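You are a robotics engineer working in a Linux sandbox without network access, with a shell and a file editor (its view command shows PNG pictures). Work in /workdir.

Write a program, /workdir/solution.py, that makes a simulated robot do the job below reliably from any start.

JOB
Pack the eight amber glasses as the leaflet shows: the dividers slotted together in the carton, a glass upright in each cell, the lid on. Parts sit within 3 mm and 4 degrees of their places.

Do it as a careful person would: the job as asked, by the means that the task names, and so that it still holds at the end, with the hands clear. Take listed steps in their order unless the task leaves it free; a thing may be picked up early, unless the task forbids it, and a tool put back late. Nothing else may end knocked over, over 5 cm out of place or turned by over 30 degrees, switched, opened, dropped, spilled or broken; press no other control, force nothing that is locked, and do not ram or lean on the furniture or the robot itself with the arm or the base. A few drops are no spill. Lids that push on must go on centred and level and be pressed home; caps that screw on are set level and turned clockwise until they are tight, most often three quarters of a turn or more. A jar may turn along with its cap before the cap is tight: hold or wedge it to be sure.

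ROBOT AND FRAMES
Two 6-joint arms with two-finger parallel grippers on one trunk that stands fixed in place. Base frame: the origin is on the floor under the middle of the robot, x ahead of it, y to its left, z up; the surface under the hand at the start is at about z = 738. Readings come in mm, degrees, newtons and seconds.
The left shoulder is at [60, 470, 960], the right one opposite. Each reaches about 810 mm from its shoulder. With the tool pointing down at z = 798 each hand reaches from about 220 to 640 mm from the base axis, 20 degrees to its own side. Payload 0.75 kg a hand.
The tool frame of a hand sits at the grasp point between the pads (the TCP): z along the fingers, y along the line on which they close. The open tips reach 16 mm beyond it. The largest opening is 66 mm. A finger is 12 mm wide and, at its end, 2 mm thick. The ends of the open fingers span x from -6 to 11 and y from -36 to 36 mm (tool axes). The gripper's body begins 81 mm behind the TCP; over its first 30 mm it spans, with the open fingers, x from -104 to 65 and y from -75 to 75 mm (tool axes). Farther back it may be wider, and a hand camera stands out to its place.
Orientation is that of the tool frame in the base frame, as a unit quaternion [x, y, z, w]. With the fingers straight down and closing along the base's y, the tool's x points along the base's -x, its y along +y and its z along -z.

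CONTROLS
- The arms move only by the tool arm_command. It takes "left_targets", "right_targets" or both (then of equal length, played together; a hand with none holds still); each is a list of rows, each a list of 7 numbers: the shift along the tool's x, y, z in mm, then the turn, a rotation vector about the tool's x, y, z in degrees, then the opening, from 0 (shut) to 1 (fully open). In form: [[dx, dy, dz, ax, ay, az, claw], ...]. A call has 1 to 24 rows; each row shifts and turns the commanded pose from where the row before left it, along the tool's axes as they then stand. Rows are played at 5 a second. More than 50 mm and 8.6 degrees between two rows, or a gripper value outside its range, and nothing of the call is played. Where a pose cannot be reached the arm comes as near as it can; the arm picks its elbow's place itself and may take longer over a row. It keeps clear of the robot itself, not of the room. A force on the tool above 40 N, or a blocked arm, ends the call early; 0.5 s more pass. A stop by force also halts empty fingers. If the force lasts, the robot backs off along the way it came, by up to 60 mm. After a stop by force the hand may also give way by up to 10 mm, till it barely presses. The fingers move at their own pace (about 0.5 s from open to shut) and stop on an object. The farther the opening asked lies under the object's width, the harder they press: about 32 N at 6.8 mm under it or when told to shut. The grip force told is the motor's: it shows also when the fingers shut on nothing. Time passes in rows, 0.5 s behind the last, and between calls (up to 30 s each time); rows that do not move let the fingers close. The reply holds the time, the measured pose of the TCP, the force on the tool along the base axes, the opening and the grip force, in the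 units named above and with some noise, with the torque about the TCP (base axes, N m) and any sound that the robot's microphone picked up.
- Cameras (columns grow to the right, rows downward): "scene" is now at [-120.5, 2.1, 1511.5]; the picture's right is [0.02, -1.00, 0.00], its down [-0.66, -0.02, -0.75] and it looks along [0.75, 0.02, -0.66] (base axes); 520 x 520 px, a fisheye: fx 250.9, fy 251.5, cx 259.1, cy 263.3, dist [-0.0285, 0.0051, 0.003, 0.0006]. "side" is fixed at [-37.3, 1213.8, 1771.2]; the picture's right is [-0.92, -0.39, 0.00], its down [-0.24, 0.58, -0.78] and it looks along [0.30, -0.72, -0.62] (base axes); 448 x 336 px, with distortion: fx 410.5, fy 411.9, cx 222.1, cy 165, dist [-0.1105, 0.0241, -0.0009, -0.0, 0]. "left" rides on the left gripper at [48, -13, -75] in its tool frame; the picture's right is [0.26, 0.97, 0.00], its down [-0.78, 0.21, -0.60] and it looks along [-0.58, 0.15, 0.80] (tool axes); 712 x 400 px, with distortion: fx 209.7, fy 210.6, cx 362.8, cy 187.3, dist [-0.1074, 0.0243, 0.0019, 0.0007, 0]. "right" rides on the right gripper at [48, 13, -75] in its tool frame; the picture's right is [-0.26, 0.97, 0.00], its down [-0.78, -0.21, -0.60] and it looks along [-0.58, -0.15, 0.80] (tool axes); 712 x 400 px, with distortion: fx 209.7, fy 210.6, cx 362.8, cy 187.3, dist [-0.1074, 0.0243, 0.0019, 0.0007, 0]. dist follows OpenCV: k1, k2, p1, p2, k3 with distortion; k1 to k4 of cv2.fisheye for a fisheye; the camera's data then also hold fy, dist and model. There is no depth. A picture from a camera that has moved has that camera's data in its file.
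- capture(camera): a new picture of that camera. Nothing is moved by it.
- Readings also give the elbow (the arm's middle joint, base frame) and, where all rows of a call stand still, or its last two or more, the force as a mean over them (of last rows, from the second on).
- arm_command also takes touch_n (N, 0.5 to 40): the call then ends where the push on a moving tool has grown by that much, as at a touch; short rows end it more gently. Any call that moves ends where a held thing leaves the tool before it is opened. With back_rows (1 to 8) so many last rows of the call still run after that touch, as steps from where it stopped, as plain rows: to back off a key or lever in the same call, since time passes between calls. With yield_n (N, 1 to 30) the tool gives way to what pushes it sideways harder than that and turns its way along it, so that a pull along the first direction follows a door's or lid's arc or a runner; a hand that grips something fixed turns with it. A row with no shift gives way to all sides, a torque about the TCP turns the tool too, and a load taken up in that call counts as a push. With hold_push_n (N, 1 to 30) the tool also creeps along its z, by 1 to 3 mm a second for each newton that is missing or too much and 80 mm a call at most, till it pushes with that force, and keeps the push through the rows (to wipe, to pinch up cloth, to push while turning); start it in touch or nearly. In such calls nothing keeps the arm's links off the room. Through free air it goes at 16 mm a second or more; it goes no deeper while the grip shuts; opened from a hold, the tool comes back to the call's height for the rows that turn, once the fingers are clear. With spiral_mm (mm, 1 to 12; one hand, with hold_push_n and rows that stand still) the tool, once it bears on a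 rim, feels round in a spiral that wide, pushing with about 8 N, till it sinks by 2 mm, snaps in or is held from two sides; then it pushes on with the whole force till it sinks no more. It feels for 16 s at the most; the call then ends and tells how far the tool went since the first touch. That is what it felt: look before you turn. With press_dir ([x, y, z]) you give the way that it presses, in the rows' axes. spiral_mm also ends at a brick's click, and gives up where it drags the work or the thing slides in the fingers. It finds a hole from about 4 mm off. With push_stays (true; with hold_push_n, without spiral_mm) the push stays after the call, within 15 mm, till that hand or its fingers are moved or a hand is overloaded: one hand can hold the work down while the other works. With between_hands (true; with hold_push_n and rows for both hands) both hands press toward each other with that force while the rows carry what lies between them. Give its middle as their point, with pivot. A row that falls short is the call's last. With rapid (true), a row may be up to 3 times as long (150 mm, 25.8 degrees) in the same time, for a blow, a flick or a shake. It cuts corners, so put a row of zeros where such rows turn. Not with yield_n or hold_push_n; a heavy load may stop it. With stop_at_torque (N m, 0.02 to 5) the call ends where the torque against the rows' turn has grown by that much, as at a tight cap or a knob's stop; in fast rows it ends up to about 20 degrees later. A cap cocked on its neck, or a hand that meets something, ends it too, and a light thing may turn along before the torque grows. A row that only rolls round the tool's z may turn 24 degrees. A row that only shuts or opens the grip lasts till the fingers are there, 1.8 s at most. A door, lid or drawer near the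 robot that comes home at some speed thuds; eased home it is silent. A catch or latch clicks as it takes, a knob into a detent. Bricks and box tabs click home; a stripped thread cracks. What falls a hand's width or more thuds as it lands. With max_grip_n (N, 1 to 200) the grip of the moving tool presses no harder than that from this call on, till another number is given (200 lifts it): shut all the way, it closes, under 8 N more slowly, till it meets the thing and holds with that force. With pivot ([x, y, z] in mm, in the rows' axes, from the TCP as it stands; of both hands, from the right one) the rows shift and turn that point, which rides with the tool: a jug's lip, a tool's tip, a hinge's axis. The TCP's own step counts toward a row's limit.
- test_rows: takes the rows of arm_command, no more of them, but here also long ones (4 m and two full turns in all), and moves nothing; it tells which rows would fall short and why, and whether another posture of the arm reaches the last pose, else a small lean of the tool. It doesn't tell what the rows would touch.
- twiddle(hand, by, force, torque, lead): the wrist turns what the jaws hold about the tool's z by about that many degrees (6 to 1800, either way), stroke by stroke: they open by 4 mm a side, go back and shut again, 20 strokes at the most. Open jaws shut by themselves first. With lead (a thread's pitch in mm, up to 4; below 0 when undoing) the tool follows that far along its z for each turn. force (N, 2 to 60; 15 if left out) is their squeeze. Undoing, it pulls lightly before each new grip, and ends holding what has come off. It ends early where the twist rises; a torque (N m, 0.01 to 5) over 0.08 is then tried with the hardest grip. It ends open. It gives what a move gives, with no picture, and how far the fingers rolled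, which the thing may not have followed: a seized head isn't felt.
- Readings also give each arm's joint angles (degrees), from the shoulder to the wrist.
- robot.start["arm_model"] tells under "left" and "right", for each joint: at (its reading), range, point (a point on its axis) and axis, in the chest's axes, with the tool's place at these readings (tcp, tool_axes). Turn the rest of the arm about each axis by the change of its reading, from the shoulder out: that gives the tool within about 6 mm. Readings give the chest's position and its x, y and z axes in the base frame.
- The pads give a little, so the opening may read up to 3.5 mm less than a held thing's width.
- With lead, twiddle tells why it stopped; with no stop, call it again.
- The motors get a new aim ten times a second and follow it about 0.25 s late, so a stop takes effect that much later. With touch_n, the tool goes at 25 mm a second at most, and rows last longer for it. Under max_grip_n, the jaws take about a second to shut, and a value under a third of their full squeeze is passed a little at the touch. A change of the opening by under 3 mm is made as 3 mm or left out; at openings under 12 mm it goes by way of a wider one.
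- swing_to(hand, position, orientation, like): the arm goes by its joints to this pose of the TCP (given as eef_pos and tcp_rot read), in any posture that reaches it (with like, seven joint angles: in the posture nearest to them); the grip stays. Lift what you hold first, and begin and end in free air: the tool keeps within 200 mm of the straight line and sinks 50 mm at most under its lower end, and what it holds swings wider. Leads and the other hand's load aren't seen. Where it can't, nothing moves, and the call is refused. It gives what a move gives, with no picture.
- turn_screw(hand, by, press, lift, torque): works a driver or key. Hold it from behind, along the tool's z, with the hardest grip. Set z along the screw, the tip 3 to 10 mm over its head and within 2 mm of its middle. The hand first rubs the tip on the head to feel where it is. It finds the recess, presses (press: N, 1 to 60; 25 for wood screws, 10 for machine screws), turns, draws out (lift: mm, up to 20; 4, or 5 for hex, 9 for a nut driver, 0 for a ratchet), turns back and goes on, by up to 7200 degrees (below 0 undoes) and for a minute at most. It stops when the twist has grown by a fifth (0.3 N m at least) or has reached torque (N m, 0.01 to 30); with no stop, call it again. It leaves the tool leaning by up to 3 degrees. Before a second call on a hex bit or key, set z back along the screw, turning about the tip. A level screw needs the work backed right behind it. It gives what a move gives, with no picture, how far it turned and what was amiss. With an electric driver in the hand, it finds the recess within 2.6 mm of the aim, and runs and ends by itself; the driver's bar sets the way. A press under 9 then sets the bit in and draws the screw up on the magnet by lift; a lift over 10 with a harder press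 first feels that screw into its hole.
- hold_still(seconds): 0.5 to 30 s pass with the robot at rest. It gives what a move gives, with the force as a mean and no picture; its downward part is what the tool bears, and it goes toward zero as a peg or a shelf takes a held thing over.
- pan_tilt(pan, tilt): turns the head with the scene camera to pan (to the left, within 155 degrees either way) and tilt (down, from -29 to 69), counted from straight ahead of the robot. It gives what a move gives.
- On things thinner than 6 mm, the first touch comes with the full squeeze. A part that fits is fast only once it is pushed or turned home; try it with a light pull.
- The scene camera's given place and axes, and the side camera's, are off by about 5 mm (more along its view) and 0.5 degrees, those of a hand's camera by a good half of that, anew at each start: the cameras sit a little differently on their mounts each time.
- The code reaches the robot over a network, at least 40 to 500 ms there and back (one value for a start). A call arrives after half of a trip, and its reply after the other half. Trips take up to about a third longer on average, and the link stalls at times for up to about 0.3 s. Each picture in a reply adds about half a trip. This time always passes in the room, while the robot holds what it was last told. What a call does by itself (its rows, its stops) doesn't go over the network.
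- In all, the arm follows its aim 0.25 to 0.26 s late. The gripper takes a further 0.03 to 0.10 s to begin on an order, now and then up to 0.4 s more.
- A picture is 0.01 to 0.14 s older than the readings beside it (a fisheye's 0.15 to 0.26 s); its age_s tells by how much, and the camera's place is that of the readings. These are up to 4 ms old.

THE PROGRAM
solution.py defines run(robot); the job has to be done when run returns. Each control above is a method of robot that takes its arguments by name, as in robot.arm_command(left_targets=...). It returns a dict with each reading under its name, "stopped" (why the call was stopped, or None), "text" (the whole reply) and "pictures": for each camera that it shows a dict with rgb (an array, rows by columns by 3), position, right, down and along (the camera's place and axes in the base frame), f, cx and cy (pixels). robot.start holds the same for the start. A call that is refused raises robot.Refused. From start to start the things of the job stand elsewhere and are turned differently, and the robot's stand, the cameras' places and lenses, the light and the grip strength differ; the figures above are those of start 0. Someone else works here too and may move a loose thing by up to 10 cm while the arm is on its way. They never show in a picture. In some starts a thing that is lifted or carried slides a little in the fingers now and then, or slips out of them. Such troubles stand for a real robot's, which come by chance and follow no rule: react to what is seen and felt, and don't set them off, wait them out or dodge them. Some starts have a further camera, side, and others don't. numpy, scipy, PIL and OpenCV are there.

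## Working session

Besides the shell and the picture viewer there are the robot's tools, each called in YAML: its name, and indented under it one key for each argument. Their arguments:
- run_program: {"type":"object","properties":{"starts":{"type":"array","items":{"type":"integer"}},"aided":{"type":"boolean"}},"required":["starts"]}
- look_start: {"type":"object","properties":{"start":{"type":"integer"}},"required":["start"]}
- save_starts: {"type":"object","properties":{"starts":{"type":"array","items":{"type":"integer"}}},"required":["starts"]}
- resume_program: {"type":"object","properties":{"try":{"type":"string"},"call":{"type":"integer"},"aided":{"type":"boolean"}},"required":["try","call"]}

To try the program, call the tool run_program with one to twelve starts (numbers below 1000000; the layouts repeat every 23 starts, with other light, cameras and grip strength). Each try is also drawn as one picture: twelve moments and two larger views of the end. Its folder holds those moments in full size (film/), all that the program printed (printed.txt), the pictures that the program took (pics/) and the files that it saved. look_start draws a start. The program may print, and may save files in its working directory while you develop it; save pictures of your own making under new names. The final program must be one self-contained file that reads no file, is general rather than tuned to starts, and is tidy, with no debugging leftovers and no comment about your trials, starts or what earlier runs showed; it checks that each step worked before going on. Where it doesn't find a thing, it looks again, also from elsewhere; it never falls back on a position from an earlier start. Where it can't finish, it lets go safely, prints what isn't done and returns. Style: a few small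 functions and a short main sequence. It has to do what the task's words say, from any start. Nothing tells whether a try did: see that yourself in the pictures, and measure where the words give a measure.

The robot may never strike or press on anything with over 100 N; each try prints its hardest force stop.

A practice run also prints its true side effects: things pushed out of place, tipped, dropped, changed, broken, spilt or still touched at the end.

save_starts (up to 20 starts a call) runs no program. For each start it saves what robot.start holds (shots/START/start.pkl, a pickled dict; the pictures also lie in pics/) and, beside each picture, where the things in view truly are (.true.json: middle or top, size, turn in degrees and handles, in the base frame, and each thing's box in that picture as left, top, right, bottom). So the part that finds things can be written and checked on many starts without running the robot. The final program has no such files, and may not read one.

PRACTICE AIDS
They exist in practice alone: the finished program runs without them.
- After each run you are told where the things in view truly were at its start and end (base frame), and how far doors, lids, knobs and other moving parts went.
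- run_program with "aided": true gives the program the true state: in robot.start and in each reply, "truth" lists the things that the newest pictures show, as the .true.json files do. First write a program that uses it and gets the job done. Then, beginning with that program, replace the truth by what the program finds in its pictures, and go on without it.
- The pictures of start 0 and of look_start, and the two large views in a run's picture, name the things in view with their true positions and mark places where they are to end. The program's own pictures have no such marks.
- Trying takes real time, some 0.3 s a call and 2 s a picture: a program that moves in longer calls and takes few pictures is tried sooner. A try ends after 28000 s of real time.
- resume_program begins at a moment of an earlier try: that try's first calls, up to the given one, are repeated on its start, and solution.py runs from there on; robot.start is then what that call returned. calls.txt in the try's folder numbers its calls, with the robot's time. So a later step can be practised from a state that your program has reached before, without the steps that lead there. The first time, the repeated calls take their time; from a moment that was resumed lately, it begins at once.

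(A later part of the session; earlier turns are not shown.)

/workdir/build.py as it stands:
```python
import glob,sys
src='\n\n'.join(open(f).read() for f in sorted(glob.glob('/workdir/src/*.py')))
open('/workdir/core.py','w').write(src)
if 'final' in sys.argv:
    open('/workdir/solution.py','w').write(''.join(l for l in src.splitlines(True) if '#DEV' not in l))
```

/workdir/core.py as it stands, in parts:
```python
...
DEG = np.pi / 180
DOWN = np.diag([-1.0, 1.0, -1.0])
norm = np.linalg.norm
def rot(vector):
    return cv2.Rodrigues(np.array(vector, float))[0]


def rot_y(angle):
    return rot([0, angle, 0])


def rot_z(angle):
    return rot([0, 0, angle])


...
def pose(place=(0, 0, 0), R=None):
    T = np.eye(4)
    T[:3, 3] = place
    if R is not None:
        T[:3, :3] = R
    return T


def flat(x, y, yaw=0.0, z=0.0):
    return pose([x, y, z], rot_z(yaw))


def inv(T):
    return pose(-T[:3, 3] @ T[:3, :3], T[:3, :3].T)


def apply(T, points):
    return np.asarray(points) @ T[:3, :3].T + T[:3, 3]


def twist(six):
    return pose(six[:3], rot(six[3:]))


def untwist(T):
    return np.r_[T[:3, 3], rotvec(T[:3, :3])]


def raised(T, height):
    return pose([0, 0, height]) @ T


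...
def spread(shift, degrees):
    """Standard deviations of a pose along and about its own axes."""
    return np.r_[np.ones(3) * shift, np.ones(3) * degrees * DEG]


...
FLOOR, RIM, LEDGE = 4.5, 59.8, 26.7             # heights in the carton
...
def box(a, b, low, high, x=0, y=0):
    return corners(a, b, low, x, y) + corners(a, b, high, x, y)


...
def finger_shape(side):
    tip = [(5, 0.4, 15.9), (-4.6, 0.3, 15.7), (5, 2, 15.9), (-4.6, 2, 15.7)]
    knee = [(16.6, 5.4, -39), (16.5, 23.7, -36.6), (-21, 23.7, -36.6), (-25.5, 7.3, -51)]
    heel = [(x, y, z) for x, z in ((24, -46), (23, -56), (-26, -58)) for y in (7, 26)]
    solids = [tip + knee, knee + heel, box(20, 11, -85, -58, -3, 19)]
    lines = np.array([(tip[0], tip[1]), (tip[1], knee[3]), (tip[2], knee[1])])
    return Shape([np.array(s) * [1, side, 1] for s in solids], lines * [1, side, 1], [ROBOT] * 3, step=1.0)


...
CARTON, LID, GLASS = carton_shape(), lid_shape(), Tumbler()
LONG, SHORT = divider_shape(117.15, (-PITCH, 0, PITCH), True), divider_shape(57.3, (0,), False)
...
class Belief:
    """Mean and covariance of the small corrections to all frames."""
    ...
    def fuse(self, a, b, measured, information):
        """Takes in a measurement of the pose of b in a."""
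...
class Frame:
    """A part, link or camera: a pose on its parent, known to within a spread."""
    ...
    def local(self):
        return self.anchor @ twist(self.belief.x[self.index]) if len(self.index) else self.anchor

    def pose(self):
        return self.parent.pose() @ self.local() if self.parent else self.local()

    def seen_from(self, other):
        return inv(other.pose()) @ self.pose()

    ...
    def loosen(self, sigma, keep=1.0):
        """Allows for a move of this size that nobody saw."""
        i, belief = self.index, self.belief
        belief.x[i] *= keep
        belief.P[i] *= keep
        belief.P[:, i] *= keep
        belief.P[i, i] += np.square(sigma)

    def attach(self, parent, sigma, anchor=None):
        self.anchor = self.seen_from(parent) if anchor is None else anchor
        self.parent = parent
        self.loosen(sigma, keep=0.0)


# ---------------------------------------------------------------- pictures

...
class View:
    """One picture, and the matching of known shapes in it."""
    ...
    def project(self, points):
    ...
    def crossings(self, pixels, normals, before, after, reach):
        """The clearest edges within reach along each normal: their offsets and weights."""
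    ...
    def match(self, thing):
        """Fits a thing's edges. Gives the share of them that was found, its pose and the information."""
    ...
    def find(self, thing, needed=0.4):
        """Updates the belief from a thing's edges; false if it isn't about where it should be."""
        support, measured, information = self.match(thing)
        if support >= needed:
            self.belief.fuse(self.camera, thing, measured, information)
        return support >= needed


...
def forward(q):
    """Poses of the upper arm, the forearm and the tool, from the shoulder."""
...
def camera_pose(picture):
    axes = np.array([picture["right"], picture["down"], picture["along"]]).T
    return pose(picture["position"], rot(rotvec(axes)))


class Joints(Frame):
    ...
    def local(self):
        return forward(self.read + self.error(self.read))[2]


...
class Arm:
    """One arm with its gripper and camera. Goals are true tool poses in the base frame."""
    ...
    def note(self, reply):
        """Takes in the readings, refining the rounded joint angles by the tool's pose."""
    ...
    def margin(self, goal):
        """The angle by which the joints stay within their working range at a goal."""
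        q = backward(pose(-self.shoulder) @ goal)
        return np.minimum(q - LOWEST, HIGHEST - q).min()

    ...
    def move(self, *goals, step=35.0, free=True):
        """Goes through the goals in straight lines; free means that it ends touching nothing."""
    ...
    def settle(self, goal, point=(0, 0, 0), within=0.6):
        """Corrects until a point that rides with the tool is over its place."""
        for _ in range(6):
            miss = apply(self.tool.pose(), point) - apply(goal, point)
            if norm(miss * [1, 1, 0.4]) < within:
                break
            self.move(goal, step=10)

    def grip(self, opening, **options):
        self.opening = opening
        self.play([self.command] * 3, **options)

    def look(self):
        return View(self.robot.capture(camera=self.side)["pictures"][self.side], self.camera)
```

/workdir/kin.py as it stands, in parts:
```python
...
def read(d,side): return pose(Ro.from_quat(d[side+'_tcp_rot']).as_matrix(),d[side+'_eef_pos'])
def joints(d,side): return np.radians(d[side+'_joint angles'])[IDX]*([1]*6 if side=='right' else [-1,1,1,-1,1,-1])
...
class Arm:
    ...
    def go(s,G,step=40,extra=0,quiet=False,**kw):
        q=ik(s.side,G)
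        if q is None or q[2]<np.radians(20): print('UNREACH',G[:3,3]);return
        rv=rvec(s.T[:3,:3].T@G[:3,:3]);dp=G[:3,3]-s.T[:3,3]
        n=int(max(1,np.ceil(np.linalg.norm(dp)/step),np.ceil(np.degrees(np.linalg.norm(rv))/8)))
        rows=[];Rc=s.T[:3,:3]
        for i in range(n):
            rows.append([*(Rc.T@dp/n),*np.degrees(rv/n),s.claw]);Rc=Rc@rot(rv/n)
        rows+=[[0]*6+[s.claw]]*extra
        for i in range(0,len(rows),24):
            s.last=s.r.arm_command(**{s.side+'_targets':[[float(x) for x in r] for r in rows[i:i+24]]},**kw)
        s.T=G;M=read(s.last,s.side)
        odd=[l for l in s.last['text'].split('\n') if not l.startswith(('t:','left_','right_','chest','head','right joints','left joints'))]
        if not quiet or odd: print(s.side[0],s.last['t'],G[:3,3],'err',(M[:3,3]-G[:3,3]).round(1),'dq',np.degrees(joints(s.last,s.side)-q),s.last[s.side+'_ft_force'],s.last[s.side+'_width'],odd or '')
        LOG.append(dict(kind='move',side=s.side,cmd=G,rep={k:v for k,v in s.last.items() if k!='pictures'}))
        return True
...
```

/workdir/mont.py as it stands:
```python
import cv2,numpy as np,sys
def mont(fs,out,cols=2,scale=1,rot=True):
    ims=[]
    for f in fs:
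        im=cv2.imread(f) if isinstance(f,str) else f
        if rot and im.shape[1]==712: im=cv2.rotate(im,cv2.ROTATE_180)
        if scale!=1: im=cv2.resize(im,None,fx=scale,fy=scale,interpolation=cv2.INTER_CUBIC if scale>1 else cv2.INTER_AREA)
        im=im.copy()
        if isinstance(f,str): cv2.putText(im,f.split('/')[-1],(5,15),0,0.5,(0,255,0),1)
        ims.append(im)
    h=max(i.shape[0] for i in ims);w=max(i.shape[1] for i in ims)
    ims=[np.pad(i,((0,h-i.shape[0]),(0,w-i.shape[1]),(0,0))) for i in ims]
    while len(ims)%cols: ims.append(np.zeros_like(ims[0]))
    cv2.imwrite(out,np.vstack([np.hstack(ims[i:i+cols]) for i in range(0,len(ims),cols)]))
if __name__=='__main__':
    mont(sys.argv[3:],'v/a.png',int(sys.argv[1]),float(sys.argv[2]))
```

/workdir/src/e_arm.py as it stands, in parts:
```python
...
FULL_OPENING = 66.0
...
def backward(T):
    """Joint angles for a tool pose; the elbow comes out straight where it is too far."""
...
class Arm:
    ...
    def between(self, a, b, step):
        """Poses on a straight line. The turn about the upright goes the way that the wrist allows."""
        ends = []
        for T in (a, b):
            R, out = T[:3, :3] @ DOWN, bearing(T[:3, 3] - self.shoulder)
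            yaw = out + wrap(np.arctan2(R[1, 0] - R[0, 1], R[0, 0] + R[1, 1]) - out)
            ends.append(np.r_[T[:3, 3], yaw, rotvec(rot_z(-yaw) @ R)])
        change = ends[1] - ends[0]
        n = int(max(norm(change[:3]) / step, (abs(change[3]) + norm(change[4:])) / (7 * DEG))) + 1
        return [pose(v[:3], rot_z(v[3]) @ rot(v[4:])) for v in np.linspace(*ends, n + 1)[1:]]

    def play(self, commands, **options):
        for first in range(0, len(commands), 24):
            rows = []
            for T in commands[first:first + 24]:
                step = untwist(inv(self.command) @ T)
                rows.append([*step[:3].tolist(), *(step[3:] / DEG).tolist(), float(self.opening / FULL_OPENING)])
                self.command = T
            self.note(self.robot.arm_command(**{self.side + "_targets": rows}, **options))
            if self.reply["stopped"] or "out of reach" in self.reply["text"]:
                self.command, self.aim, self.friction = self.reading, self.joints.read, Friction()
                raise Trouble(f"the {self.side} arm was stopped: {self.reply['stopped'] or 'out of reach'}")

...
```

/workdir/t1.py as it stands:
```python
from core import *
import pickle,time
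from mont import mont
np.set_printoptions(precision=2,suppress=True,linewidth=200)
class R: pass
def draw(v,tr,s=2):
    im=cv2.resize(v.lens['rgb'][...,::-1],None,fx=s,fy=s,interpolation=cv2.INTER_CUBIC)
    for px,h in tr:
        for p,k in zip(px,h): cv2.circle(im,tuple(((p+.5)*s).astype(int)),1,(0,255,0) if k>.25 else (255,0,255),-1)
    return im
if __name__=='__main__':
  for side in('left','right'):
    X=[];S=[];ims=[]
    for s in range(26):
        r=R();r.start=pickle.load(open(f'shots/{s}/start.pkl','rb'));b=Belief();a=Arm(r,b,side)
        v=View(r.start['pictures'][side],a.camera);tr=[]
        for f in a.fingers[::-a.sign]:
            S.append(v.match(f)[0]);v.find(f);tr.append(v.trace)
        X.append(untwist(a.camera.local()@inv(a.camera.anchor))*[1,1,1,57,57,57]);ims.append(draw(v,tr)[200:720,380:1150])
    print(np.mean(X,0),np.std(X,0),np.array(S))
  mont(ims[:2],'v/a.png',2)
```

View /workdir/v/a.png

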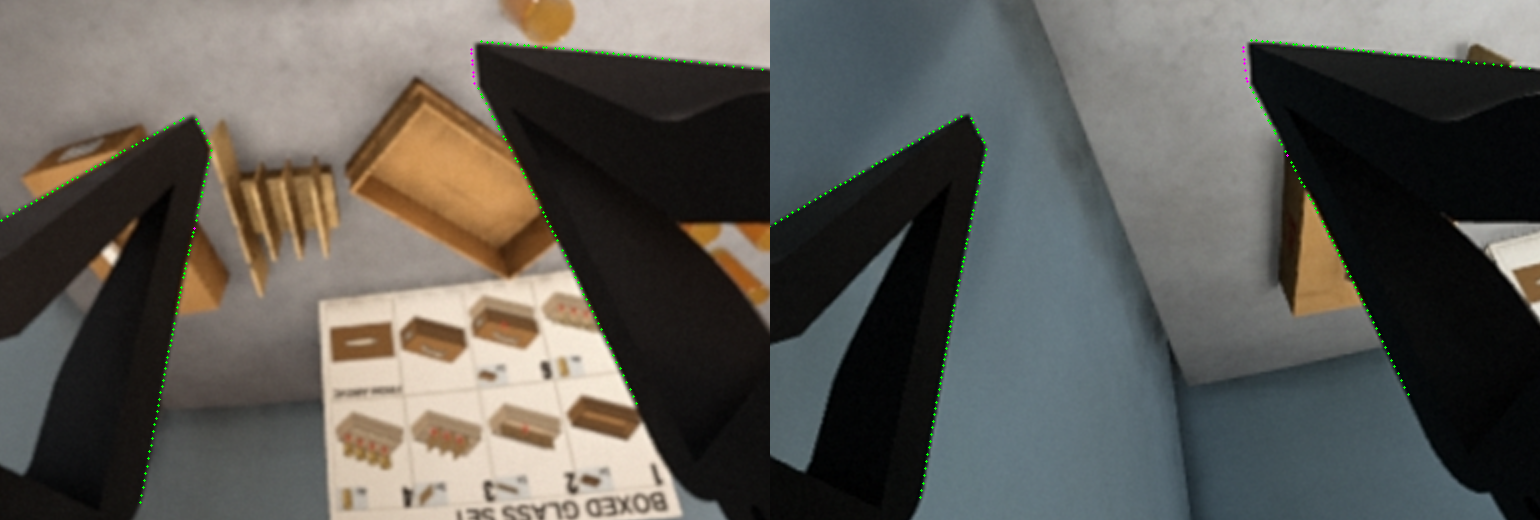

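```bash
cd /workdir && export OPENBLAS_NUM_THREADS=1 && cat > t2.py <<'E'
from core import *
import pickle
from scipy.optimize import least_squares
np.set_printoptions(precision=2,suppress=True,linewidth=200)
class R: pass
P0=np.array([(5,.4,15.9),(-4.6,.3,15.7),(-25.5,7.3,-51),(5,2,15.9),(16.5,23.7,-36.6)])
LN=[(0,1),(1,2),(3,4)];TS=[np.linspace(.2,.8,4),np.linspace(.06,.9,12),np.linspace(.06,.9,12)]
def pts(P,s,w):
    return [(P[a]+np.outer(t,P[b]-P[a])+[0,w/2,0])*[1,s,1] for (a,b),t in zip(LN,TS)]
D=[]
for side in('left','right'):
  for s in range(26):
    r=R();r.start=pickle.load(open(f'shots/{s}/start.pkl','rb'));b=Belief();a=Arm(r,b,side)
    v=View(r.start['pictures'][side],a.camera)
    for f in a.fingers[::-a.sign]: v.find(f)
    C=inv(a.camera.local());px=[];nn=[]
    for sg in(1,-1):
        for p in pts(P0,sg,65.9):
            q=v.project(apply(C,p));t=np.gradient(q,axis=0);t/=norm(t,axis=1)[:,None];px.append(q);nn.append(t[:,::-1]*[1,-1])
    px=np.vstack(px);nn=np.vstack(nn);z=np.zeros(len(px),int)
    o,w=v.crossings(px,nn,z,z,4)
    D.append((v,a.camera.anchor,px+nn*o[:,:1],nn,w[:,0]*(w[:,0]>.6)))
SG=np.array([2.5,1.7,3.5,.005,.005,.005])
def one(d,P,x):
    v,A,px,nn,w=d;C=inv(pose(x[:3]*SG[:3])@A@pose(R=rot(x[3:]*SG[3:])))
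    q=v.project(apply(C,np.vstack(pts(P,1,65.9)+pts(P,-1,65.9))))
    return np.r_[((q-px)*nn).sum(1)*w/.4,x]
PS=np.array([[.3],[.3],[3],[.3],[3]])
def res(x):
    P=P0+x[:15].reshape(5,3)*PS
    return np.concatenate([x[:15]*3]+[one(d,P,x[15+6*i:21+6*i]) for i,d in enumerate(D)])
n=len(D);m=62
from scipy.sparse import lil_matrix
S=lil_matrix((15+n*m,15+6*n));S[:,:15]=1
for i in range(n):S[15+i*m:15+i*m+m,15+6*i:21+6*i]=1
r=least_squares(res,np.zeros(15+6*n),jac_sparsity=S,loss='soft_l1',f_scale=2,max_nfev=60)
print(P0+r.x[:15].reshape(5,3)*PS);X=r.x[15:].reshape(-1,6)*SG*[1,1,1,57,57,57];print(X[:26].mean(0),X[26:].mean(0),X.std(0))
E=r.fun[15:].reshape(n,m)[:,:56]*.4;print(np.median(E,0),E.std())
E
python3 t2.py
```

```text
[[  5.     0.49  15.92]
 [ -4.48   0.32  15.62]
 [-27.79   6.68 -50.65]
 [  5.15   2.12  15.97]
 [ 16.36  23.18 -36.95]]
[-3.94  0.69  0.1  -0.05  0.05  0.01] [-3.13  0.26 -0.97 -0.06  0.14 -0.02] [2.44 1.74 3.08 0.18 0.35 0.32]
[ 0.02 -0.04 -0.05 -0.06  0.   -0.01  0.01  0.03  0.02  0.02 -0.02 -0.01 -0.01 -0.01  0.01  0.01  0.15  0.04 -0.05  0.04 -0.02  0.02  0.01 -0.    0.04  0.05 -0.    0.07  0.05  0.03  0.01  0.03  0.01
 -0.03  0.02  0.    0.01  0.   -0.    0.   -0.    0.   -0.    0.   -0.09 -0.    0.02  0.04  0.03  0.04 -0.01 -0.01  0.01  0.01  0.   -0.05] 0.44789490356671435
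```

```bash
cd /workdir && export OPENBLAS_NUM_THREADS=1 && cat > t3.py <<'E'
from core import *
import pickle
np.set_printoptions(precision=2,suppress=True,linewidth=200)
st=pickle.load(open('shots/0/start.pkl','rb'))
for k,v in st['arm_model']['right'].items(): print(k,np.array(v).tolist())
for s in (13,2):
  L=pickle.load(open(f'runs/006_start{s}/log.pkl','rb'))
  for side in('left','right'):
    E=[];M=[]
    for e in L[1:]:
        if e.get('side')!=side: continue
        r=e['rep'];sg=1 if side=='right' else -1
        T=pose(r[side+'_eef_pos'],Rotation.from_quat(r[side+'_tcp_rot']).as_matrix())
        q=np.delete(r[side+'_joint angles'],2)*DEG*[sg,1,1,sg,1,sg]
        E.append(untwist(inv(pose([60,-470*sg,960])@forward(q)[2])@T)*[1,1,1,57,57,57])
        if e['kind']=='pic': M.append((inv(T)@camera_pose(e['pic']))[:3,3])
    print(side,np.mean(E,0),np.std(E,0),np.mean(M,0),np.std(M,0))
M=[]
for s in range(26):
    r=pickle.load(open(f'shots/{s}/start.pkl','rb'));side='right'
    T=pose(r[side+'_eef_pos'],Rotation.from_quat(r[side+'_tcp_rot']).as_matrix())
    M.append((inv(T)@camera_pose(r['pictures'][side]))[:3,3])
print(np.mean(M,0),np.std(M,0))
E
python3 t3.py; cat e3.py | head -60
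```

```text
at [59.94, 9.79, 0.0, 72.42, 0.03, 98.72, 59.64]
range [[-175.0, 175.0], [-104.0, 70.0], [0.0, 0.0], [2.0, 178.0], [-175.0, 175.0], [-105.0, 126.0], [-175.0, 175.0]]
point [[60.0, -470.0, -48.1], [60.0, -470.0, 0.0], [60.0, -470.0, 0.0], [114.9, -375.1, 285.5], [214.2, -203.6, 312.6], [263.8, -117.8, 326.2], [262.9, -119.3, 221.5]]
axis [[0.0, 0.0, 1.0], [-0.8655, 0.5009, 0.0], [0.0, 0.0, 0.0], [-0.8655, 0.5009, 0.0], [0.4962, 0.8575, 0.1356], [-0.8656, 0.5008, 0.0005], [-0.0085, -0.0137, -0.9999]]
slides [False, False, False, False, False, False, False]
tcp [262.2, -120.6, 126.5]
tool_axes [[-1.0, -0.0046, 0.0078], [-0.0047, 0.9999, -0.0137], [-0.0077, -0.0137, -0.9999]]
left [-0.09  0.02 -0.05 -0.01 -0.06 -0.04] [0.27 0.29 0.31 0.06 0.04 0.06] [ 48.45 -12.69 -74.72] [0.17 0.23 0.12]
right [-0.05 -0.03 -0.02  0.01 -0.04  0.03] [0.29 0.27 0.26 0.06 0.08 0.06] [ 47.82  13.29 -75.27] [0.16 0.17 0.16]
left [-0.12 -0.09 -0.04  0.01 -0.06 -0.04] [0.26 0.25 0.35 0.05 0.07 0.07] [ 48.41 -12.65 -74.71] [0.14 0.12 0.19]
right [-0.07  0.01 -0.03  0.01 -0.04  0.05] [0.22 0.23 0.2  0.06 0.06 0.07] [ 47.78  13.23 -75.24] [0.16 0.2  0.13]
[ 47.8   13.34 -75.2 ] [0.14 0.19 0.14]
from fit0 import *
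OUT,g,SC=pickle.load(open('f2.pkl','rb'))
def grav(side,q):
    T,P,A=fk(side,q,True)
    M=[(0.8,P[1]+.65*(P[2]-P[1]),2),(.75,P[2]+.65*(P[3]-P[2]),3),(.75,P[3]+85*T[:3,2]-8*T[:3,0],6)]
    return np.array([sum(m*9.81e-3*np.cross(c-P[j],[0,0,-1])@A[j] for m,c,n in M if j<n) for j in range(6)])
for st in OUT:
    L=pickle.load(open(f'runs/006_start{st}/log.pkl','rb'));P=[l for l in L if l['kind']=='pic']
    CM=[L[i-1]['cmd'] for i,l in enumerate(L) if l['kind']=='pic']
    for side in('right','left'):
        rows=[]
        for l,f,cm in zip(P,OUT[st],CM):
            if l['side']!=side: continue
            C0=campose(l['pic']);q=joints(l['rep'],side);T,Pj,A=fk(side,q,True);c=C0[:3,3]
            e=np.r_[f['C'][:3,3]-c,rvec(f['C'][:3,:3]@C0[:3,:3].T)]
            J=np.vstack([np.cross(A,c-Pj).T,A.T]);R=T[:3,:3];Z=np.zeros((3,3))
            Mo=np.block([[R,Z],[Z,R/57.3]]);B=np.block([[np.eye(3),np.cross(np.eye(3),c-SH[side]).T/57.3],[Z,np.eye(3)/57.3]]);J=J/57.3
            dq=np.degrees(q-ik(side,cm))
            W=np.linalg.cholesky(np.linalg.inv(np.linalg.inv(f['H']*.1+np.diag([.01]*3+[100]*3))+np.diag([.3**2]*3+[.002**2]*3))).T
            rows.append((e,W,dict(off=J,mount=Mo,grav=(J*grav(side,q))[:,1:],base=B,lash=J*np.tanh(dq/.1),gain=J*q,sin=np.c_[J*np.sin(q),J*np.cos(q)],sin2=np.c_[J*np.sin(2*q),J*np.cos(2*q)],gs=(J*np.tanh(grav(side,q)/.03))[:,3:])))
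        print('==',st,side)
        for use in (['off','mount'],['off','mount','grav'],['off','mount','grav','gs'],['off','mount','grav','lash'],['off','mount','grav','base'],['off','mount','grav','sin'],['off','mount','grav','sin2']):
            A=np.vstack([W@np.hstack([d[u] for u in use]) for e,W,d in rows]);b=np.concatenate([W@e for e,W,d in rows])
            x=np.linalg.solve(A.T@A+np.eye(A.shape[1])/9,A.T@b)
            r=np.array([e-np.hstack([d[u] for u in use])@x for e,W,d in rows])
            print(use[-1],np.std(b-A@x).round(2),r.std(0)*[1,1,1,57.3,57.3,57.3],x if use[-1] in('gs',) else '')
```

```bash
cd /workdir && export OPENBLAS_NUM_THREADS=1 && echo "print({(sd,s):X[i*26+s].round(1).tolist() for i,sd in enumerate('lr') for s in (13,18,2,10)})" >> t2.py && python3 t2.py | tail -1 && cat > t4.py <<'E'
from core import *
import pickle,time,sys
from t1 import draw,R
from mont import mont
SHP={'glassware carton':(CARTON,0),'carton lid':(LID,0),'long divider':(LONG,8),'short divider':(SHORT,8),'amber glass':(GLASS,0)}
def world(b,truth,sig=5):
    c=[t for t in truth if t['name']=='glassware carton'][0]
    table=Frame(b,None,pose([0,0,c['centre'][2]-30]),spread([0,0,sig],0));th=[]
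    for t in truth:
        if t['name'] in SHP:
            s,z=SHP[t['name']]
            th.append(Frame(b,table,flat(*t['centre'][:2],(t.get('yaw') or 0)*DEG,z),spread([sig,sig,.2],np.array([1.5*(z>0),0,2*(s is not GLASS)])),s));th[-1].name=t['name']
    return table,th
if __name__=='__main__':
 for s in (13,18,2,10):
    L=pickle.load(open(f'runs/006_start{s}/log.pkl','rb'))
    r=R();r.start=pickle.load(open(f'shots/{s}/start.pkl','rb'));b=Belief();A={k:Arm(r,b,k) for k in('left','right')}
    truth=L[0] if isinstance(L[0],list) else L[0]['truth']
    table,th=world(b,truth);t0=time.time();S=[];n=0
    for e in L[1:]:
        if e['kind']!='pic' or e['side'] not in A: continue
        a=A[e['side']]
        for k in A.values(): k.note(e['rep'])
        a.tool.loosen(spread(.5,.12)*.8,.6)
        v=View(e['pic'],a.camera);row=[]
        for t in sorted(th,key=lambda t:-t.shape.radius):
            if t.shape is GLASS: continue
            su,m,I=v.match(t);n+=1
            if su>.35: b.fuse(a.camera,t,m,I)
            row.append(su)
        S.append(row)
    S=np.array(S);S[S==0]=np.nan
    print(s,'time',(time.time()-t0)/n,'median',np.nanmedian(S,0),'p10',np.nanpercentile(S,10,0))
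    for k,a in A.items(): print(k,(a.camera.local()-a.camera.anchor)[:3,3],b.x[a.tool.parent.index][:3],'sum',(a.tool.parent.local()@a.camera.local()-a.camera.anchor)[:3,3],b.x[a.joints.index]/DEG)
    print(b.x[table.index][2],[ (b.x[t.index]*[1,1,1,57,57,57]).round(1).tolist() for t in th if t.shape is not GLASS])
E
python3 t4.py
```

```text
{('l', 13): [-1.8, 1.3, -3.8, -0.2, 0.1, -0.1], ('l', 18): [-6.9, -1.5, 5.7, 0.2, 1.3, -0.9], ('l', 2): [-1.9, -0.2, -0.4, -0.1, 0.3, -0.2], ('l', 10): [-3.5, -1.7, 1.3, 0.4, 0.2, -0.1], ('r', 13): [0.5, 2.3, -1.9, 0.1, 0.0, -0.1], ('r', 18): [-2.9, 0.3, -5.4, 0.1, 0.1, 0.0], ('r', 2): [-0.9, 0.2, -6.9, 0.1, -0.1, 0.3], ('r', 10): [-1.5, -1.4, -3.7, -0.1, 0.1, -0.1]}
13 time 0.05064232216940986 median [0.89 0.71 0.65 0.43 0.56 0.51] p10 [0.7  0.61 0.54 0.28 0.42 0.37]
left [ 1.85  0.78 -3.92] [ 0.06  0.45 -0.64] sum [ 2.24  1.13 -4.34] [-0.34  0.07  0.48 -0.04 -0.66  1.79  0.06 -0.41 -0.09]
right [ 2.65  1.8  -0.41] [0.61 0.6  0.25] sum [ 3.3   2.47 -0.12] [-0.02 -0.14 -0.12 -1.05  1.96  1.51 -0.25 -0.21  0.02]
-0.5561760404298047 [[1.8, -2.2, 0.1, 0.0, 0.0, -0.2], [-3.4, -1.7, -0.1, 0.3, 0.0, -0.6], [-2.8, -2.7, 0.0, -1.5, 0.0, -0.5], [-3.3, -1.3, -0.1, 0.3, 0.0, -0.6], [-3.7, -1.5, -0.1, 0.2, 0.0, -0.6], [-4.6, 2.2, 0.3, 0.0, 0.0, -0.1]]
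18 time 0.05303376648161146 median [0.85 0.62 0.58 0.47 0.51 0.5 ] p10 [0.63 0.54 0.41 0.28 0.32 0.32]
left [ 1.94 -3.02 -3.5 ] [ 0.09 -0.94 -0.43] sum [ 2.07 -3.93 -3.91] [ 0.71 -1.15  1.01 -2.82 -0.4  -2.33  0.17 -0.16 -0.3 ]
right [ 0.28  0.98 -3.4 ] [-0.27  0.22 -0.69] sum [ 0.06  1.2  -4.06] [ 0.11  0.84  0.09 -0.9   1.41 -1.31 -0.1  -0.2  -0.01]
-0.06748190948325596 [[2.3, -0.6, -0.1, 0.0, 0.0, -0.6], [-2.3, -2.1, -0.0, 0.2, 0.0, 0.3], [-1.9, -1.6, -0.1, 0.9, 0.0, 0.4], [-1.6, -2.9, 0.2, -0.6, 0.0, 0.2], [-2.3, -2.0, 0.1, 0.4, 0.0, 0.3], [2.6, 2.5, -0.1, 0.0, 0.0, -0.6]]
2 time 0.04973766340149773 median [0.77 0.62 0.45 0.35 0.39 0.41] p10 [0.68 0.49 0.31 0.2  0.2  0.26]
left [ 1.49  0.05 -2.12] [ 0.18  0.07 -0.31] sum [ 1.89 -0.03 -2.26] [-0.51 -0.13  0.28  1.44 -0.52 -1.2   0.15 -0.42 -0.31]
right [ 2.    0.82 -4.82] [ 0.03  0.07 -0.79] sum [ 1.99  0.94 -5.63] [ 0.44  0.19  0.17 -1.6  -0.59  0.17 -0.2  -0.35  0.01]
0.29865653711914086 [[2.7, 1.9, 0.1, 0.0, 0.0, -0.3], [3.3, 0.4, -0.6, 0.2, 0.0, -0.2], [3.1, 1.0, 0.0, 0.6, 0.0, -0.1], [3.8, -0.4, 0.3, -0.9, 0.0, -0.3], [3.1, 0.7, 0.1, 0.4, 0.0, -0.4], [2.2, 1.6, 0.0, 0.0, 0.0, -0.0]]
10 time 0.05101248158348931 median [0.84 0.66 0.51 0.35 0.42 0.41] p10 [0.68 0.59 0.37 0.18 0.25 0.29]
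left [ 0.93 -1.17 -0.05] [ 0.24 -0.41  0.05] sum [ 1.21 -1.85  0.07] [ 0.68 -1.    0.41 -3.41 -1.96 -1.51  0.13  0.01 -0.36]
right [ 1.19 -0.66 -2.61] [ 0.08 -0.32 -0.41] sum [ 1.43 -0.99 -2.93] [-0.57  0.29  0.12  1.12 -0.    0.58 -0.17 -0.22 -0.06]
-0.17126034132275655 [[2.3, -0.1, 0.3, 0.0, 0.0, -0.4], [2.1, -2.3, -0.1, 0.1, 0.0, -0.7], [1.6, -2.1, -0.3, 4.3, 0.0, 0.0], [2.4, -2.2, 0.1, 0.4, 0.0, -0.6], [2.1, -2.4, -0.0, 0.2, 0.0, -0.7], [0.3, 3.8, 0.1, 0.0, 0.0, 0.1]]
```

```bash
cd /workdir && export OPENBLAS_NUM_THREADS=1 && python3 - <<'E'
s=open('src/b_shapes.py').read()
a=s.index('    tip = [(5, 0.4');b=s.index('    lines = np.array([(tip[0]')
s=s[:a]+'''    tip = [(8.2, 0.5, 16.2), (-1.3, 0.3, 15.9), (8.3, 2.1, 16.2), (-1.3, 2, 15.9)]
    knee = [(19.8, 5.4, -39), (19.6, 23.2, -36.6), (-19, 23.2, -36.6), (-24.6, 6.7, -50.3)]
    heel = [(x, y, z) for x, z in ((27, -46), (26, -56), (-25, -58)) for y in (7, 26)]
    solids = [tip + knee, knee + heel, box(20, 11, -85, -58, 0, 19)]
'''+s[b:]
open('src/b_shapes.py','w').write(s)
E
python3 build.py; python3 t1.py | cut -c1-90 | grep '^\['
cat > dev.py <<'E'
"""Development wrapper: logs calls, saves overlays of every match."""
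import os,pickle,time,cv2,numpy as np,builtins
np.set_printoptions(precision=1,suppress=True,linewidth=200)
class S: pass
def log(*a):
    print(f'[{S.n}|{S.pic}]',*a,file=S.f);S.f.flush()
builtins.log=log
class Rec:
    def __init__(s,robot,core,out='.'):
        s.r=robot;s.start=robot.start;s.Refused=robot.Refused;s.calls=[];S.n=0;S.pic=0;S.f=open(out+'/log.txt','w');S.out=out;S.views=[];S.rec=s;S.core=core
        os.makedirs(out+'/dbg',exist_ok=True);s.truth=robot.start.get('truth')
        V=core.View
        if not hasattr(V,'m0'):
            V.m0=V.match;V.i0=V.__init__
            def init(v,*a):
                V.i0(v,*a);flush();v.no=S.pic;v.tr=[];S.views.append(v)
            def match(v,t,*a,**k):
                v.trace=None;r=V.m0(v,t,*a,**k)
                if v.trace is not None: v.tr.append((v.trace,r[0],name(t)))
                return r
            V.__init__=init;V.match=match
    def __getattr__(s,k):
        def f(**kw):
            S.n+=1
            try: r=getattr(s.r,k)(**kw)
            except s.Refused as e:
                s.calls.append((k,kw,str(e)));log('REFUSED',k,e);raise
            if k=='capture': S.pic+=1
            if r.get('truth'): s.truth=r['truth']
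            q=dict(r);q['pictures']={c:{**p,'rgb':cv2.imencode('.png',p['rgb'])[1]} for c,p in (r.get('pictures') or {}).items()}
            s.calls.append((k,kw,q))
            odd=[l for l in r['text'].split('\n') if not l.startswith(('t:','left_','right_','chest','head','right joints','left joints'))]
            if odd and k!='capture': log('TEXT',odd,r.get('stopped'))
            return r
        return f
    def close(s):
        flush();pickle.dump((s.start,s.calls),open(S.out+'/calls.pkl','wb'))
def name(t):
    for n in('CARTON','LID','GLASS','LONG','SHORT','BLOCK'):
        if t.shape is getattr(S.core,n): return n.lower()
    return 'finger'
builtins.name=name
def flush():
    for v in S.views:
        im=cv2.resize(v.lens['rgb'][...,::-1],None,fx=2,fy=2,interpolation=cv2.INTER_CUBIC);hand=im.shape[1]==1424
        if hand: im=cv2.rotate(im,cv2.ROTATE_180)
        for (px,h),su,nm in v.tr:
            P=(px+.5)*2
            if hand: P=np.array(im.shape[1::-1])-P
            for p,k in zip(P,h): im[int(p[1])-1:int(p[1])+1,int(p[0])-1:int(p[0])+1]=(0,255,0) if k>.25 else (255,0,255)
            cv2.putText(im,f'{su:.2f}'[1:],tuple(P.mean(0).astype(int)),0,.5,(255,255,0),1)
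        cv2.imwrite(f'{S.out}/dbg/{v.no:03d}.jpg',im,[cv2.IMWRITE_JPEG_QUALITY,92])
    S.views=[]
def six(T):
    return (S.core.untwist(T)*[1,1,1,57.3,57.3,57.3]).round(1)
builtins.six=six
E
cat > x1.py <<'E'
from core import *
import dev
SHP={'glassware carton':(CARTON,0),'carton lid':(LID,0),'long divider':(LONG,8),'short divider':(SHORT,8),'amber glass':(GLASS,0)}
PAD=np.array([3.4,0,15.])
def grasp(point,yaw,tilt):
    return pose(point,rot_z(yaw)@rot_y(-tilt)@DOWN)@pose(-PAD)
class W:
    def __init__(s,robot):
        s.robot=robot;b=s.b=Belief();s.R=Arm(robot,b,'right');s.L=Arm(robot,b,'left');truth=robot.start['truth']
        for a in(s.R,s.L):
            v=View(robot.start['pictures'][a.side],a.camera)
            for f in a.fingers[::-a.sign]: v.find(f,.6)
        c=[t for t in truth if t['name']=='glassware carton'][0]
        s.table=Frame(b,None,pose([0,0,c['centre'][2]-30]),spread([0,0,3],0));s.th=[]
        for t in truth:
            if t['name'] in SHP:
                sh,z=SHP[t['name']]
                s.th.append(Frame(b,s.table,flat(*t['centre'][:2],(t.get('yaw') or 0)*DEG,z),spread([4,4,.2],np.array([1.5*(z>0),0,2*(sh is not GLASS)])),sh))
        s.th.sort(key=lambda t:-t.shape.radius)
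        s.carton,=s.of(CARTON);s.lid,=s.of(LID);s.long,=s.of(LONG)
    def of(s,sh): return [t for t in s.th if t.shape is sh]
    def see(s,a,*th):
        v=a.look();o=[]
        for t in th or [t for t in s.th if t.shape is not GLASS]:
            T=t.seen_from(a.tool);su,m,I=v.match(t)
            if su>.3: s.b.fuse(a.camera,t,m,I)
            o.append(f'{name(t)} {su:.2f} {six(inv(T)@t.seen_from(a.tool))}' if th else f'{su:.2f}')
        log('see',*o);return v
    def true(s,n): log('TRUE',[(t['centre'],t.get('yaw'),t.get('tilt')) for t in s.robot.truth if n in t['name']])
    def high(s,T,h=190):
        T=T.copy();T[2,3]=s.table.pose()[2,3]+h;return T
    def go(s,a,T,h=190): a.move(s.high(a.tool.pose(),h),s.high(T,h),T)
    def pick(s,a,t,G,op,**kw):
        a.opening=op;s.go(a,raised(t.pose()@G,90));s.see(a);s.see(a,t)
        a.move(raised(t.pose()@G,30));s.see(a,t);a.settle(raised(t.pose()@G,25),within=1)
        a.move(t.pose()@G,step=8);a.settle(t.pose()@G,within=1);log('at',six(inv(G)@a.tool.seen_from(t)));s.see(a,t)
        a.grip(0,**kw);log('grip',a.width,a.reply[a.side+'_grasp_force'],six(inv(G)@a.tool.seen_from(t)))
        t.attach(a.tool,spread(1.5,np.array([3,2,2*(t.shape is not GLASS)])));s.see(a,t)
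        a.move(raised(a.tool.pose(),30),step=8);a.move(s.high(a.tool.pose()));t.loosen(spread(1.5,np.array([3,2,2*(t.shape is not GLASS)])));s.see(a,t);log('held',a.width,six(G@t.local()))
    def place(s,a,t,seat,lift,op,*also):
        goal=lambda h:raised(s.carton.pose()@seat@inv(t.local()),h)
        err=lambda:six(inv(seat)@t.seen_from(s.carton))
        s.go(a,goal(lift+30));t.loosen(spread(.5,np.array([1,1,t.shape is not GLASS])));s.see(a,s.carton,t,*also)
        for i in range(2):
            a.settle(goal(lift),t.local()[:3,3]);log('over',err());s.see(a,s.carton,t,*also);log('over',err())
        for h in (lift-10,lift-20,20,3):
            a.move(goal(h),step=4,free=False);log('down',h,err());t.loosen(spread(.3,np.array([.5,.5,.5*(t.shape is not GLASS)])));s.see(a,s.carton,t,*also)
        a.move(goal(-3),step=3,free=False);log('down',err());s.see(a,s.carton,t,*also)
        a.grip(op);t.attach(s.carton,spread(1,np.array([2,2,2*(t.shape is not GLASS)])));s.see(a,s.carton,t);log('let go',err())
        a.move(raised(a.tool.pose(),30),step=8);a.opening=66;a.move(raised(a.tool.pose(),40));t.loosen(spread(1,np.array([2,2,2*(t.shape is not GLASS)])));s.see(a,s.carton,t,*also);log('END',err());s.true(name(t))
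def best(a,t,dest,point,yaws,tilts):
    C=[(min(a.margin(t.pose()@G),a.margin(dest@f@G),10*DEG)-abs(ti)*.01,G,f) for y in yaws for ti in np.array(tilts)*DEG for G in [flat(0,0,y)@grasp(point,0,ti)] for f in(flat(0,0,0),flat(0,0,np.pi))]
    m,G,f=max(C,key=lambda c:c[0]);log('margin',m/DEG);return G,f
def run(robot):
    w=W(robot);R=w.R
    G,f=best(R,w.long,w.carton.pose(),[25,0,38],[0,np.pi],range(0,40,5))
    w.pick(R,w.long,G,20);w.place(R,w.long,flat(0,0,0,FLOOR)@f,62,20)
    for t,x in zip(sorted(w.of(SHORT),key=lambda t:t.pose()[1,3]),(0,60,-60)):
        seat=flat(x,0,np.pi/2,FLOOR)
        G,f=best(R,t,w.carton.pose()@seat,[15,0,38],[0,np.pi],range(0,40,5))
        w.pick(R,t,G,20);w.place(R,t,seat@f,61,20,w.long)
    w.true('carton')
E
cat > solution.py <<'E'
import sys,importlib,traceback; sys.path.insert(0,'/workdir')
def run(robot):
    for m in('core','dev','x1','x2','x3'): sys.modules.pop(m,None)
    import core,dev
    x=importlib.import_module(open('/workdir/which').read().strip())
    r=dev.Rec(robot,core)
    try: x.run(r)
    except Exception: print(traceback.format_exc()[-600:]);log(traceback.format_exc())
    r.close()
E
echo x1 > which
```

```text
[-0.06 -0.05 -1.72 -0.05 -0.19 -0.11] [2.62 1.95 2.91 0.14 0.16 0.15] [0.91 0.96 0.85 0.97
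[ 0.08  0.62 -1.24 -0.04 -0.21 -0.03] [2.05 1.69 2.63 0.11 0.1  0.15] [0.95 0.98 0.97 0.95
```

run_program:
  starts: [2]
  aided: true

```text
start 2: the program ran to its end; ended at 1 s after 1 calls; force stops 0; side effects: none; picture: runs/008_start2/film.png
truly, at the start (base frame, mm): glassware carton middle [382.0, -92.0, 770.0], turned -3.0 degrees; long divider middle [498.0, -323.0, 774.0], turned -2.0 degrees; short divider middle [502.0, -227.0, 774.0], turned -2.0 degrees; short divider middle [500.0, -259.0, 774.0], turned -2.0 degrees; short divider middle [499.0, -291.0, 774.0], turned -2.0 degrees; amber glass middle [604.0, 301.0, 780.0], turned -55.0 degrees; amber glass middle [619.0, -76.0, 780.0], turned -179.0 degrees; amber glass middle [364.0, 395.0, 780.0], turned 148.0 degrees; amber glass middle [363.0, 252.0, 780.0], turned -138.0 degrees; amber glass middle [650.0, 215.0, 780.0], turned -85.0 degrees; amber glass middle [545.0, 68.0, 780.0], turned -156.0 degrees; amber glass middle [287.0, 88.0, 780.0], turned 105.0 degrees; amber glass middle [521.0, 257.0, 780.0], turned -25.0 degrees; carton lid middle [553.0, -520.0, 785.0], turned -48.0 degrees; slotted block middle [500.0, -275.0, 751.0], turned -2.0 degrees
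truly, at the end (base frame, mm): glassware carton middle [382.0, -92.0, 770.0], turned -3.0 degrees; long divider middle [498.0, -323.0, 774.0], turned -2.0 degrees; short divider middle [502.0, -227.0, 774.0], turned -2.0 degrees; short divider middle [500.0, -259.0, 774.0], turned -2.0 degrees; short divider middle [499.0, -291.0, 774.0], turned -2.0 degrees; amber glass middle [604.0, 301.0, 780.0], turned -55.0 degrees; amber glass middle [619.0, -76.0, 780.0], turned -179.0 degrees; amber glass middle [364.0, 395.0, 780.0], turned 148.0 degrees; amber glass middle [363.0, 252.0, 780.0], turned -138.0 degrees; amber glass middle [650.0, 215.0, 780.0], turned -85.0 degrees; amber glass middle [545.0, 68.0, 780.0], turned -156.0 degrees; amber glass middle [287.0, 88.0, 780.0], turned 105.0 degrees; amber glass middle [521.0, 257.0, 780.0], turned -25.0 degrees; carton lid middle [553.0, -520.0, 785.0], turned -48.0 degrees; slotted block middle [500.0, -275.0, 751.0], turned -2.0 degrees
~~~~~~~^^^^^^^^^^^^^^^^^^^^^^^^^^
  File "/workdir/core.py", line 604, in play
    self.note(self.robot.arm_command(**{self.side + "_targets": rows}, **options))
              ~~~~~~~~~~~~~~~~~~~~~~^^^^^^^^^^^^^^^^^^^^^^^^^^^^^^^^^^^^^^^^^^^^^
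  File "/workdir/dev.py", line 25, in f
    try: r=getattr(s.r,k)(**kw)
           ~~~~~~~~~~~~~~^^^^^^
           ~~~~~~~~~~~~^^
Refused: row 1 steps farther than a row can; nothing moved
```

```bash
cd /workdir && python3 - <<'E'
s=open('src/e_arm.py').read()
s=s.replace("n = int(max(norm(change[:3]) / step, (abs(change[3]) + norm(change[4:])) / (7 * DEG))) + 1","n = int(max(norm(change[:3]), 6 / DEG * (abs(change[3]) + norm(change[4:]))) / step) + 1")
a=s.index('    def play(');b=s.index('            if self.reply["stopped"] or')
s=s[:a]+'''    def play(self, commands, **options):
        rows = []
        for command in commands:
            for T in self.between(self.command, command, 48):
                step = untwist(inv(self.command) @ T)
                rows.append(np.r_[step[:3], step[3:] / DEG, self.opening / FULL_OPENING].tolist())
                self.command = T
        for first in range(0, len(rows), 24):
            self.note(self.robot.arm_command(**{self.side + "_targets": rows[first:first + 24]}, **options))
'''+s[b:]
open('src/e_arm.py','w').write(s)
E
python3 build.py
```

```text
(no output)
```

run_program:
  starts: [2]
  aided: true

```text
start 2: the program ran to its end; ended at 1 s after 1 calls; force stops 0; side effects: none; picture: runs/009_start2/film.png
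truly, at the start (base frame, mm): glassware carton middle [382.0, -92.0, 770.0], turned -3.0 degrees; long divider middle [498.0, -323.0, 774.0], turned -2.0 degrees; short divider middle [502.0, -227.0, 774.0], turned -2.0 degrees; short divider middle [500.0, -259.0, 774.0], turned -2.0 degrees; short divider middle [499.0, -291.0, 774.0], turned -2.0 degrees; amber glass middle [604.0, 301.0, 780.0], turned -55.0 degrees; amber glass middle [619.0, -76.0, 780.0], turned -179.0 degrees; amber glass middle [364.0, 395.0, 780.0], turned 148.0 degrees; amber glass middle [363.0, 252.0, 780.0], turned -138.0 degrees; amber glass middle [650.0, 215.0, 780.0], turned -85.0 degrees; amber glass middle [545.0, 68.0, 780.0], turned -156.0 degrees; amber glass middle [287.0, 88.0, 780.0], turned 105.0 degrees; amber glass middle [521.0, 257.0, 780.0], turned -25.0 degrees; carton lid middle [553.0, -520.0, 785.0], turned -48.0 degrees; slotted block middle [500.0, -275.0, 751.0], turned -2.0 degrees
truly, at the end (base frame, mm): glassware carton middle [382.0, -92.0, 770.0], turned -3.0 degrees; long divider middle [498.0, -323.0, 774.0], turned -2.0 degrees; short divider middle [502.0, -227.0, 774.0], turned -2.0 degrees; short divider middle [500.0, -259.0, 774.0], turned -2.0 degrees; short divider middle [499.0, -291.0, 774.0], turned -2.0 degrees; amber glass middle [604.0, 301.0, 780.0], turned -55.0 degrees; amber glass middle [619.0, -76.0, 780.0], turned -179.0 degrees; amber glass middle [364.0, 395.0, 780.0], turned 148.0 degrees; amber glass middle [363.0, 252.0, 780.0], turned -138.0 degrees; amber glass middle [650.0, 215.0, 780.0], turned -85.0 degrees; amber glass middle [545.0, 68.0, 780.0], turned -156.0 degrees; amber glass middle [287.0, 88.0, 780.0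], turned 105.0 degrees; amber glass middle [521.0, 257.0, 780.0], turned -25.0 degrees; carton lid middle [553.0, -520.0, 785.0], turned -48.0 degrees; slotted block middle [500.0, -275.0, 751.0], turned -2.0 degrees
File "/workdir/core.py", line 605, in play
    self.note(self.robot.arm_command(**{self.side + "_targets": rows[first:first + 24]}, **options))
              ~~~~~~~~~~~~~~~~~~~~~~^^^^^^^^^^^^^^^^^^^^^^^^^^^^^^^^^^^^^^^^^^^^^^^^^^^^^^^^^^^^^^^
  File "/workdir/dev.py", line 25, in f
    try: r=getattr(s.r,k)(**kw)
           ~~~~~~~~~~~~~~^^^^^^
           ~~~~~~~~~~~~^^
Refused: row 1 steps farther than a row can; nothing moved
```

```bash
cd /workdir && cat runs/009_start2/log.txt | cut -c1-220
```

```text
[0|0] margin 10.0
[1|0] REFUSED arm_command row 1 steps farther than a row can; nothing moved
[1|0] Traceback (most recent call last):
  File "solution.py", line 7, in run
    try: x.run(r)
         ~~~~~^^^
  File "/workdir/x1.py", line 57, in run
    w.pick(R,w.long,G,20);w.place(R,w.long,flat(0,0,0,FLOOR)@f,62,20)
    ~~~~~~^^^^^^^^^^^^^^^
  File "/workdir/x1.py", line 34, in pick
    a.opening=op;s.go(a,raised(t.pose()@G,90));s.see(a);s.see(a,t)
                 ~~~~^^^^^^^^^^^^^^^^^^^^^^^^^
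  File "/workdir/x1.py", line 32, in go
    def go(s,a,T,h=190): a.move(s.high(a.tool.pose(),h),s.high(T,h),T)
                         ~~~~~~^^^^^^^^^^^^^^^^^^^^^^^^^^^^^^^^^^^^^^^
  File "/workdir/core.py", line 622, in move
    self.play(commands + commands[-1:])
    ~~~~~~~~~^^^^^^^^^^^^^^^^^^^^^^^^^^
  File "/workdir/core.py", line 605, in play
    self.note(self.robot.arm_command(**{self.side + "_targets": rows[first:first + 24]}, **options))
              ~~~~~~~~~~~~~~~~~~~~~~^^^^^^^^^^^^^^^^^^^^^^^^^^^^^^^^^^^^^^^^^^^^^^^^^^^^^^^^^^^^^^^
  File "/workdir/dev.py", line 25, in f
    try: r=getattr(s.r,k)(**kw)
           ~~~~~~~~~~~~~~^^^^^^
           ~~~~~~~~~~~~^^
Refused: row 1 steps farther than a row can; nothing moved
```

```bash
cd /workdir && python3 - <<'E'
import pickle,numpy as np
np.set_printoptions(precision=2,suppress=True)
s,c=pickle.load(open('runs/009_start2/calls.pkl','rb'));print(np.array(c[0][1]['right_targets']));print(s['right_eef_pos'],s['right_tcp_rot'])
E
```

```text
[[ -0.03  -0.01   0.96   4.33 176.6    5.85   0.3 ]
 [ -0.02   0.05  -0.96  -3.64  -3.44   2.79   0.3 ]
 [ -0.07   0.11  -0.95  -3.49  -3.62   2.74   0.3 ]
 [ -0.13   0.18  -0.94  -3.34  -3.81   2.68   0.3 ]
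 [ -0.18   0.24  -0.92  -3.2   -3.99   2.59   0.3 ]
 [ -0.23   0.3   -0.89  -3.05  -4.16   2.49   0.3 ]
 [ -0.28   0.35  -0.85  -2.92  -4.32   2.37   0.3 ]
 [ -0.32   0.41  -0.81  -2.79  -4.48   2.23   0.3 ]
 [ -0.37   0.46  -0.76  -2.68  -4.62   2.07   0.3 ]
 [ -0.41   0.51  -0.71  -2.57  -4.76   1.9    0.3 ]
 [ -0.45   0.55  -0.65  -2.47  -4.88   1.71   0.3 ]
 [ -0.48   0.59  -0.58  -2.38  -4.99   1.51   0.3 ]
 [ -0.52   0.63  -0.51  -2.3   -5.09   1.3    0.3 ]
 [ -0.54   0.66  -0.44  -2.23  -5.17   1.08   0.3 ]
 [ -0.57   0.69  -0.36  -2.18  -5.23   0.84   0.3 ]
 [ -0.59   0.71  -0.28  -2.13  -5.28   0.61   0.3 ]
 [ -0.6    0.72  -0.2   -2.11  -5.31   0.37   0.3 ]
 [ -0.61   0.73  -0.12  -2.09  -5.33   0.12   0.3 ]
 [ -0.62   0.74  -0.04  -2.09  -5.33  -0.12   0.3 ]
 [ -0.62   0.74   0.05  -2.1   -5.32  -0.37   0.3 ]
 [ -0.62   0.73   0.13  -2.12  -5.28  -0.61   0.3 ]
 [ -0.61   0.72   0.22  -2.16  -5.23  -0.85   0.3 ]
 [ -0.59   0.7    0.3   -2.21  -5.17  -1.08   0.3 ]
 [ -0.58   0.67   0.38  -2.27  -5.09  -1.3    0.3 ]]
[315.9, -157.8, 1081.4] [-0.001, 1.0, -0.006, -0.004]
```

```bash
cd /workdir && sed -i 's/rot_z(v\[3\]) @ rot(v\[4:\])) for v/rot_z(v[3]) @ rot(v[4:]) @ DOWN) for v/' src/e_arm.py && python3 build.py && cat > dry.py <<'E'
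"""Dry run with a kinematic robot that always shows its start pictures."""
import sys,pickle,os,importlib,numpy as np
import core,dev
from core import *
class Fake:
    class Refused(Exception): pass
    def __init__(s,path):
        s.start=pickle.load(open(path+'/calls.pkl','rb'))[0];s.r=dict(s.start);s.r['text']='t: 0';s.r['stopped']=None
        s.T={k:pose(s.r[k+'_eef_pos'],Rotation.from_quat(s.r[k+'_tcp_rot']).as_matrix()) for k in('left','right')}
    def arm_command(s,**kw):
        for k,sg in(('left',-1),('right',1)):
            for r in kw.get(k+'_targets',[]):
                assert norm(r[:3])<50 and norm(r[3:6])<8.6 and 0<=r[6]<=1,r
                T=s.T[k]=s.T[k]@twist(np.r_[r[:3],np.array(r[3:6])*DEG])
                s.r[k+'_eef_pos']=T[:3,3];s.r[k+'_tcp_rot']=Rotation.from_matrix(T[:3,:3]).as_quat();s.r[k+'_width']=max(3,r[6]*66)
                s.r[k+'_joint angles']=np.insert(backward(pose([-60,470*sg,-960])@T)/DEG*[sg,1,1,sg,1,sg],2,0)
        return dict(s.r)
    def __getattr__(s,k): return lambda **kw:dict(s.r)
os.makedirs('/tmp/dry',exist_ok=True)
importlib.import_module(sys.argv[1]).run(dev.Rec(Fake(sys.argv[2]),core,'/tmp/dry'));print('dry ok')
E
export OPENBLAS_NUM_THREADS=1; time python3 dry.py x1 runs/009_start2
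```

```text
dry ok
real	0m18.438s
user	0m18.223s
sys	0m0.278s
```

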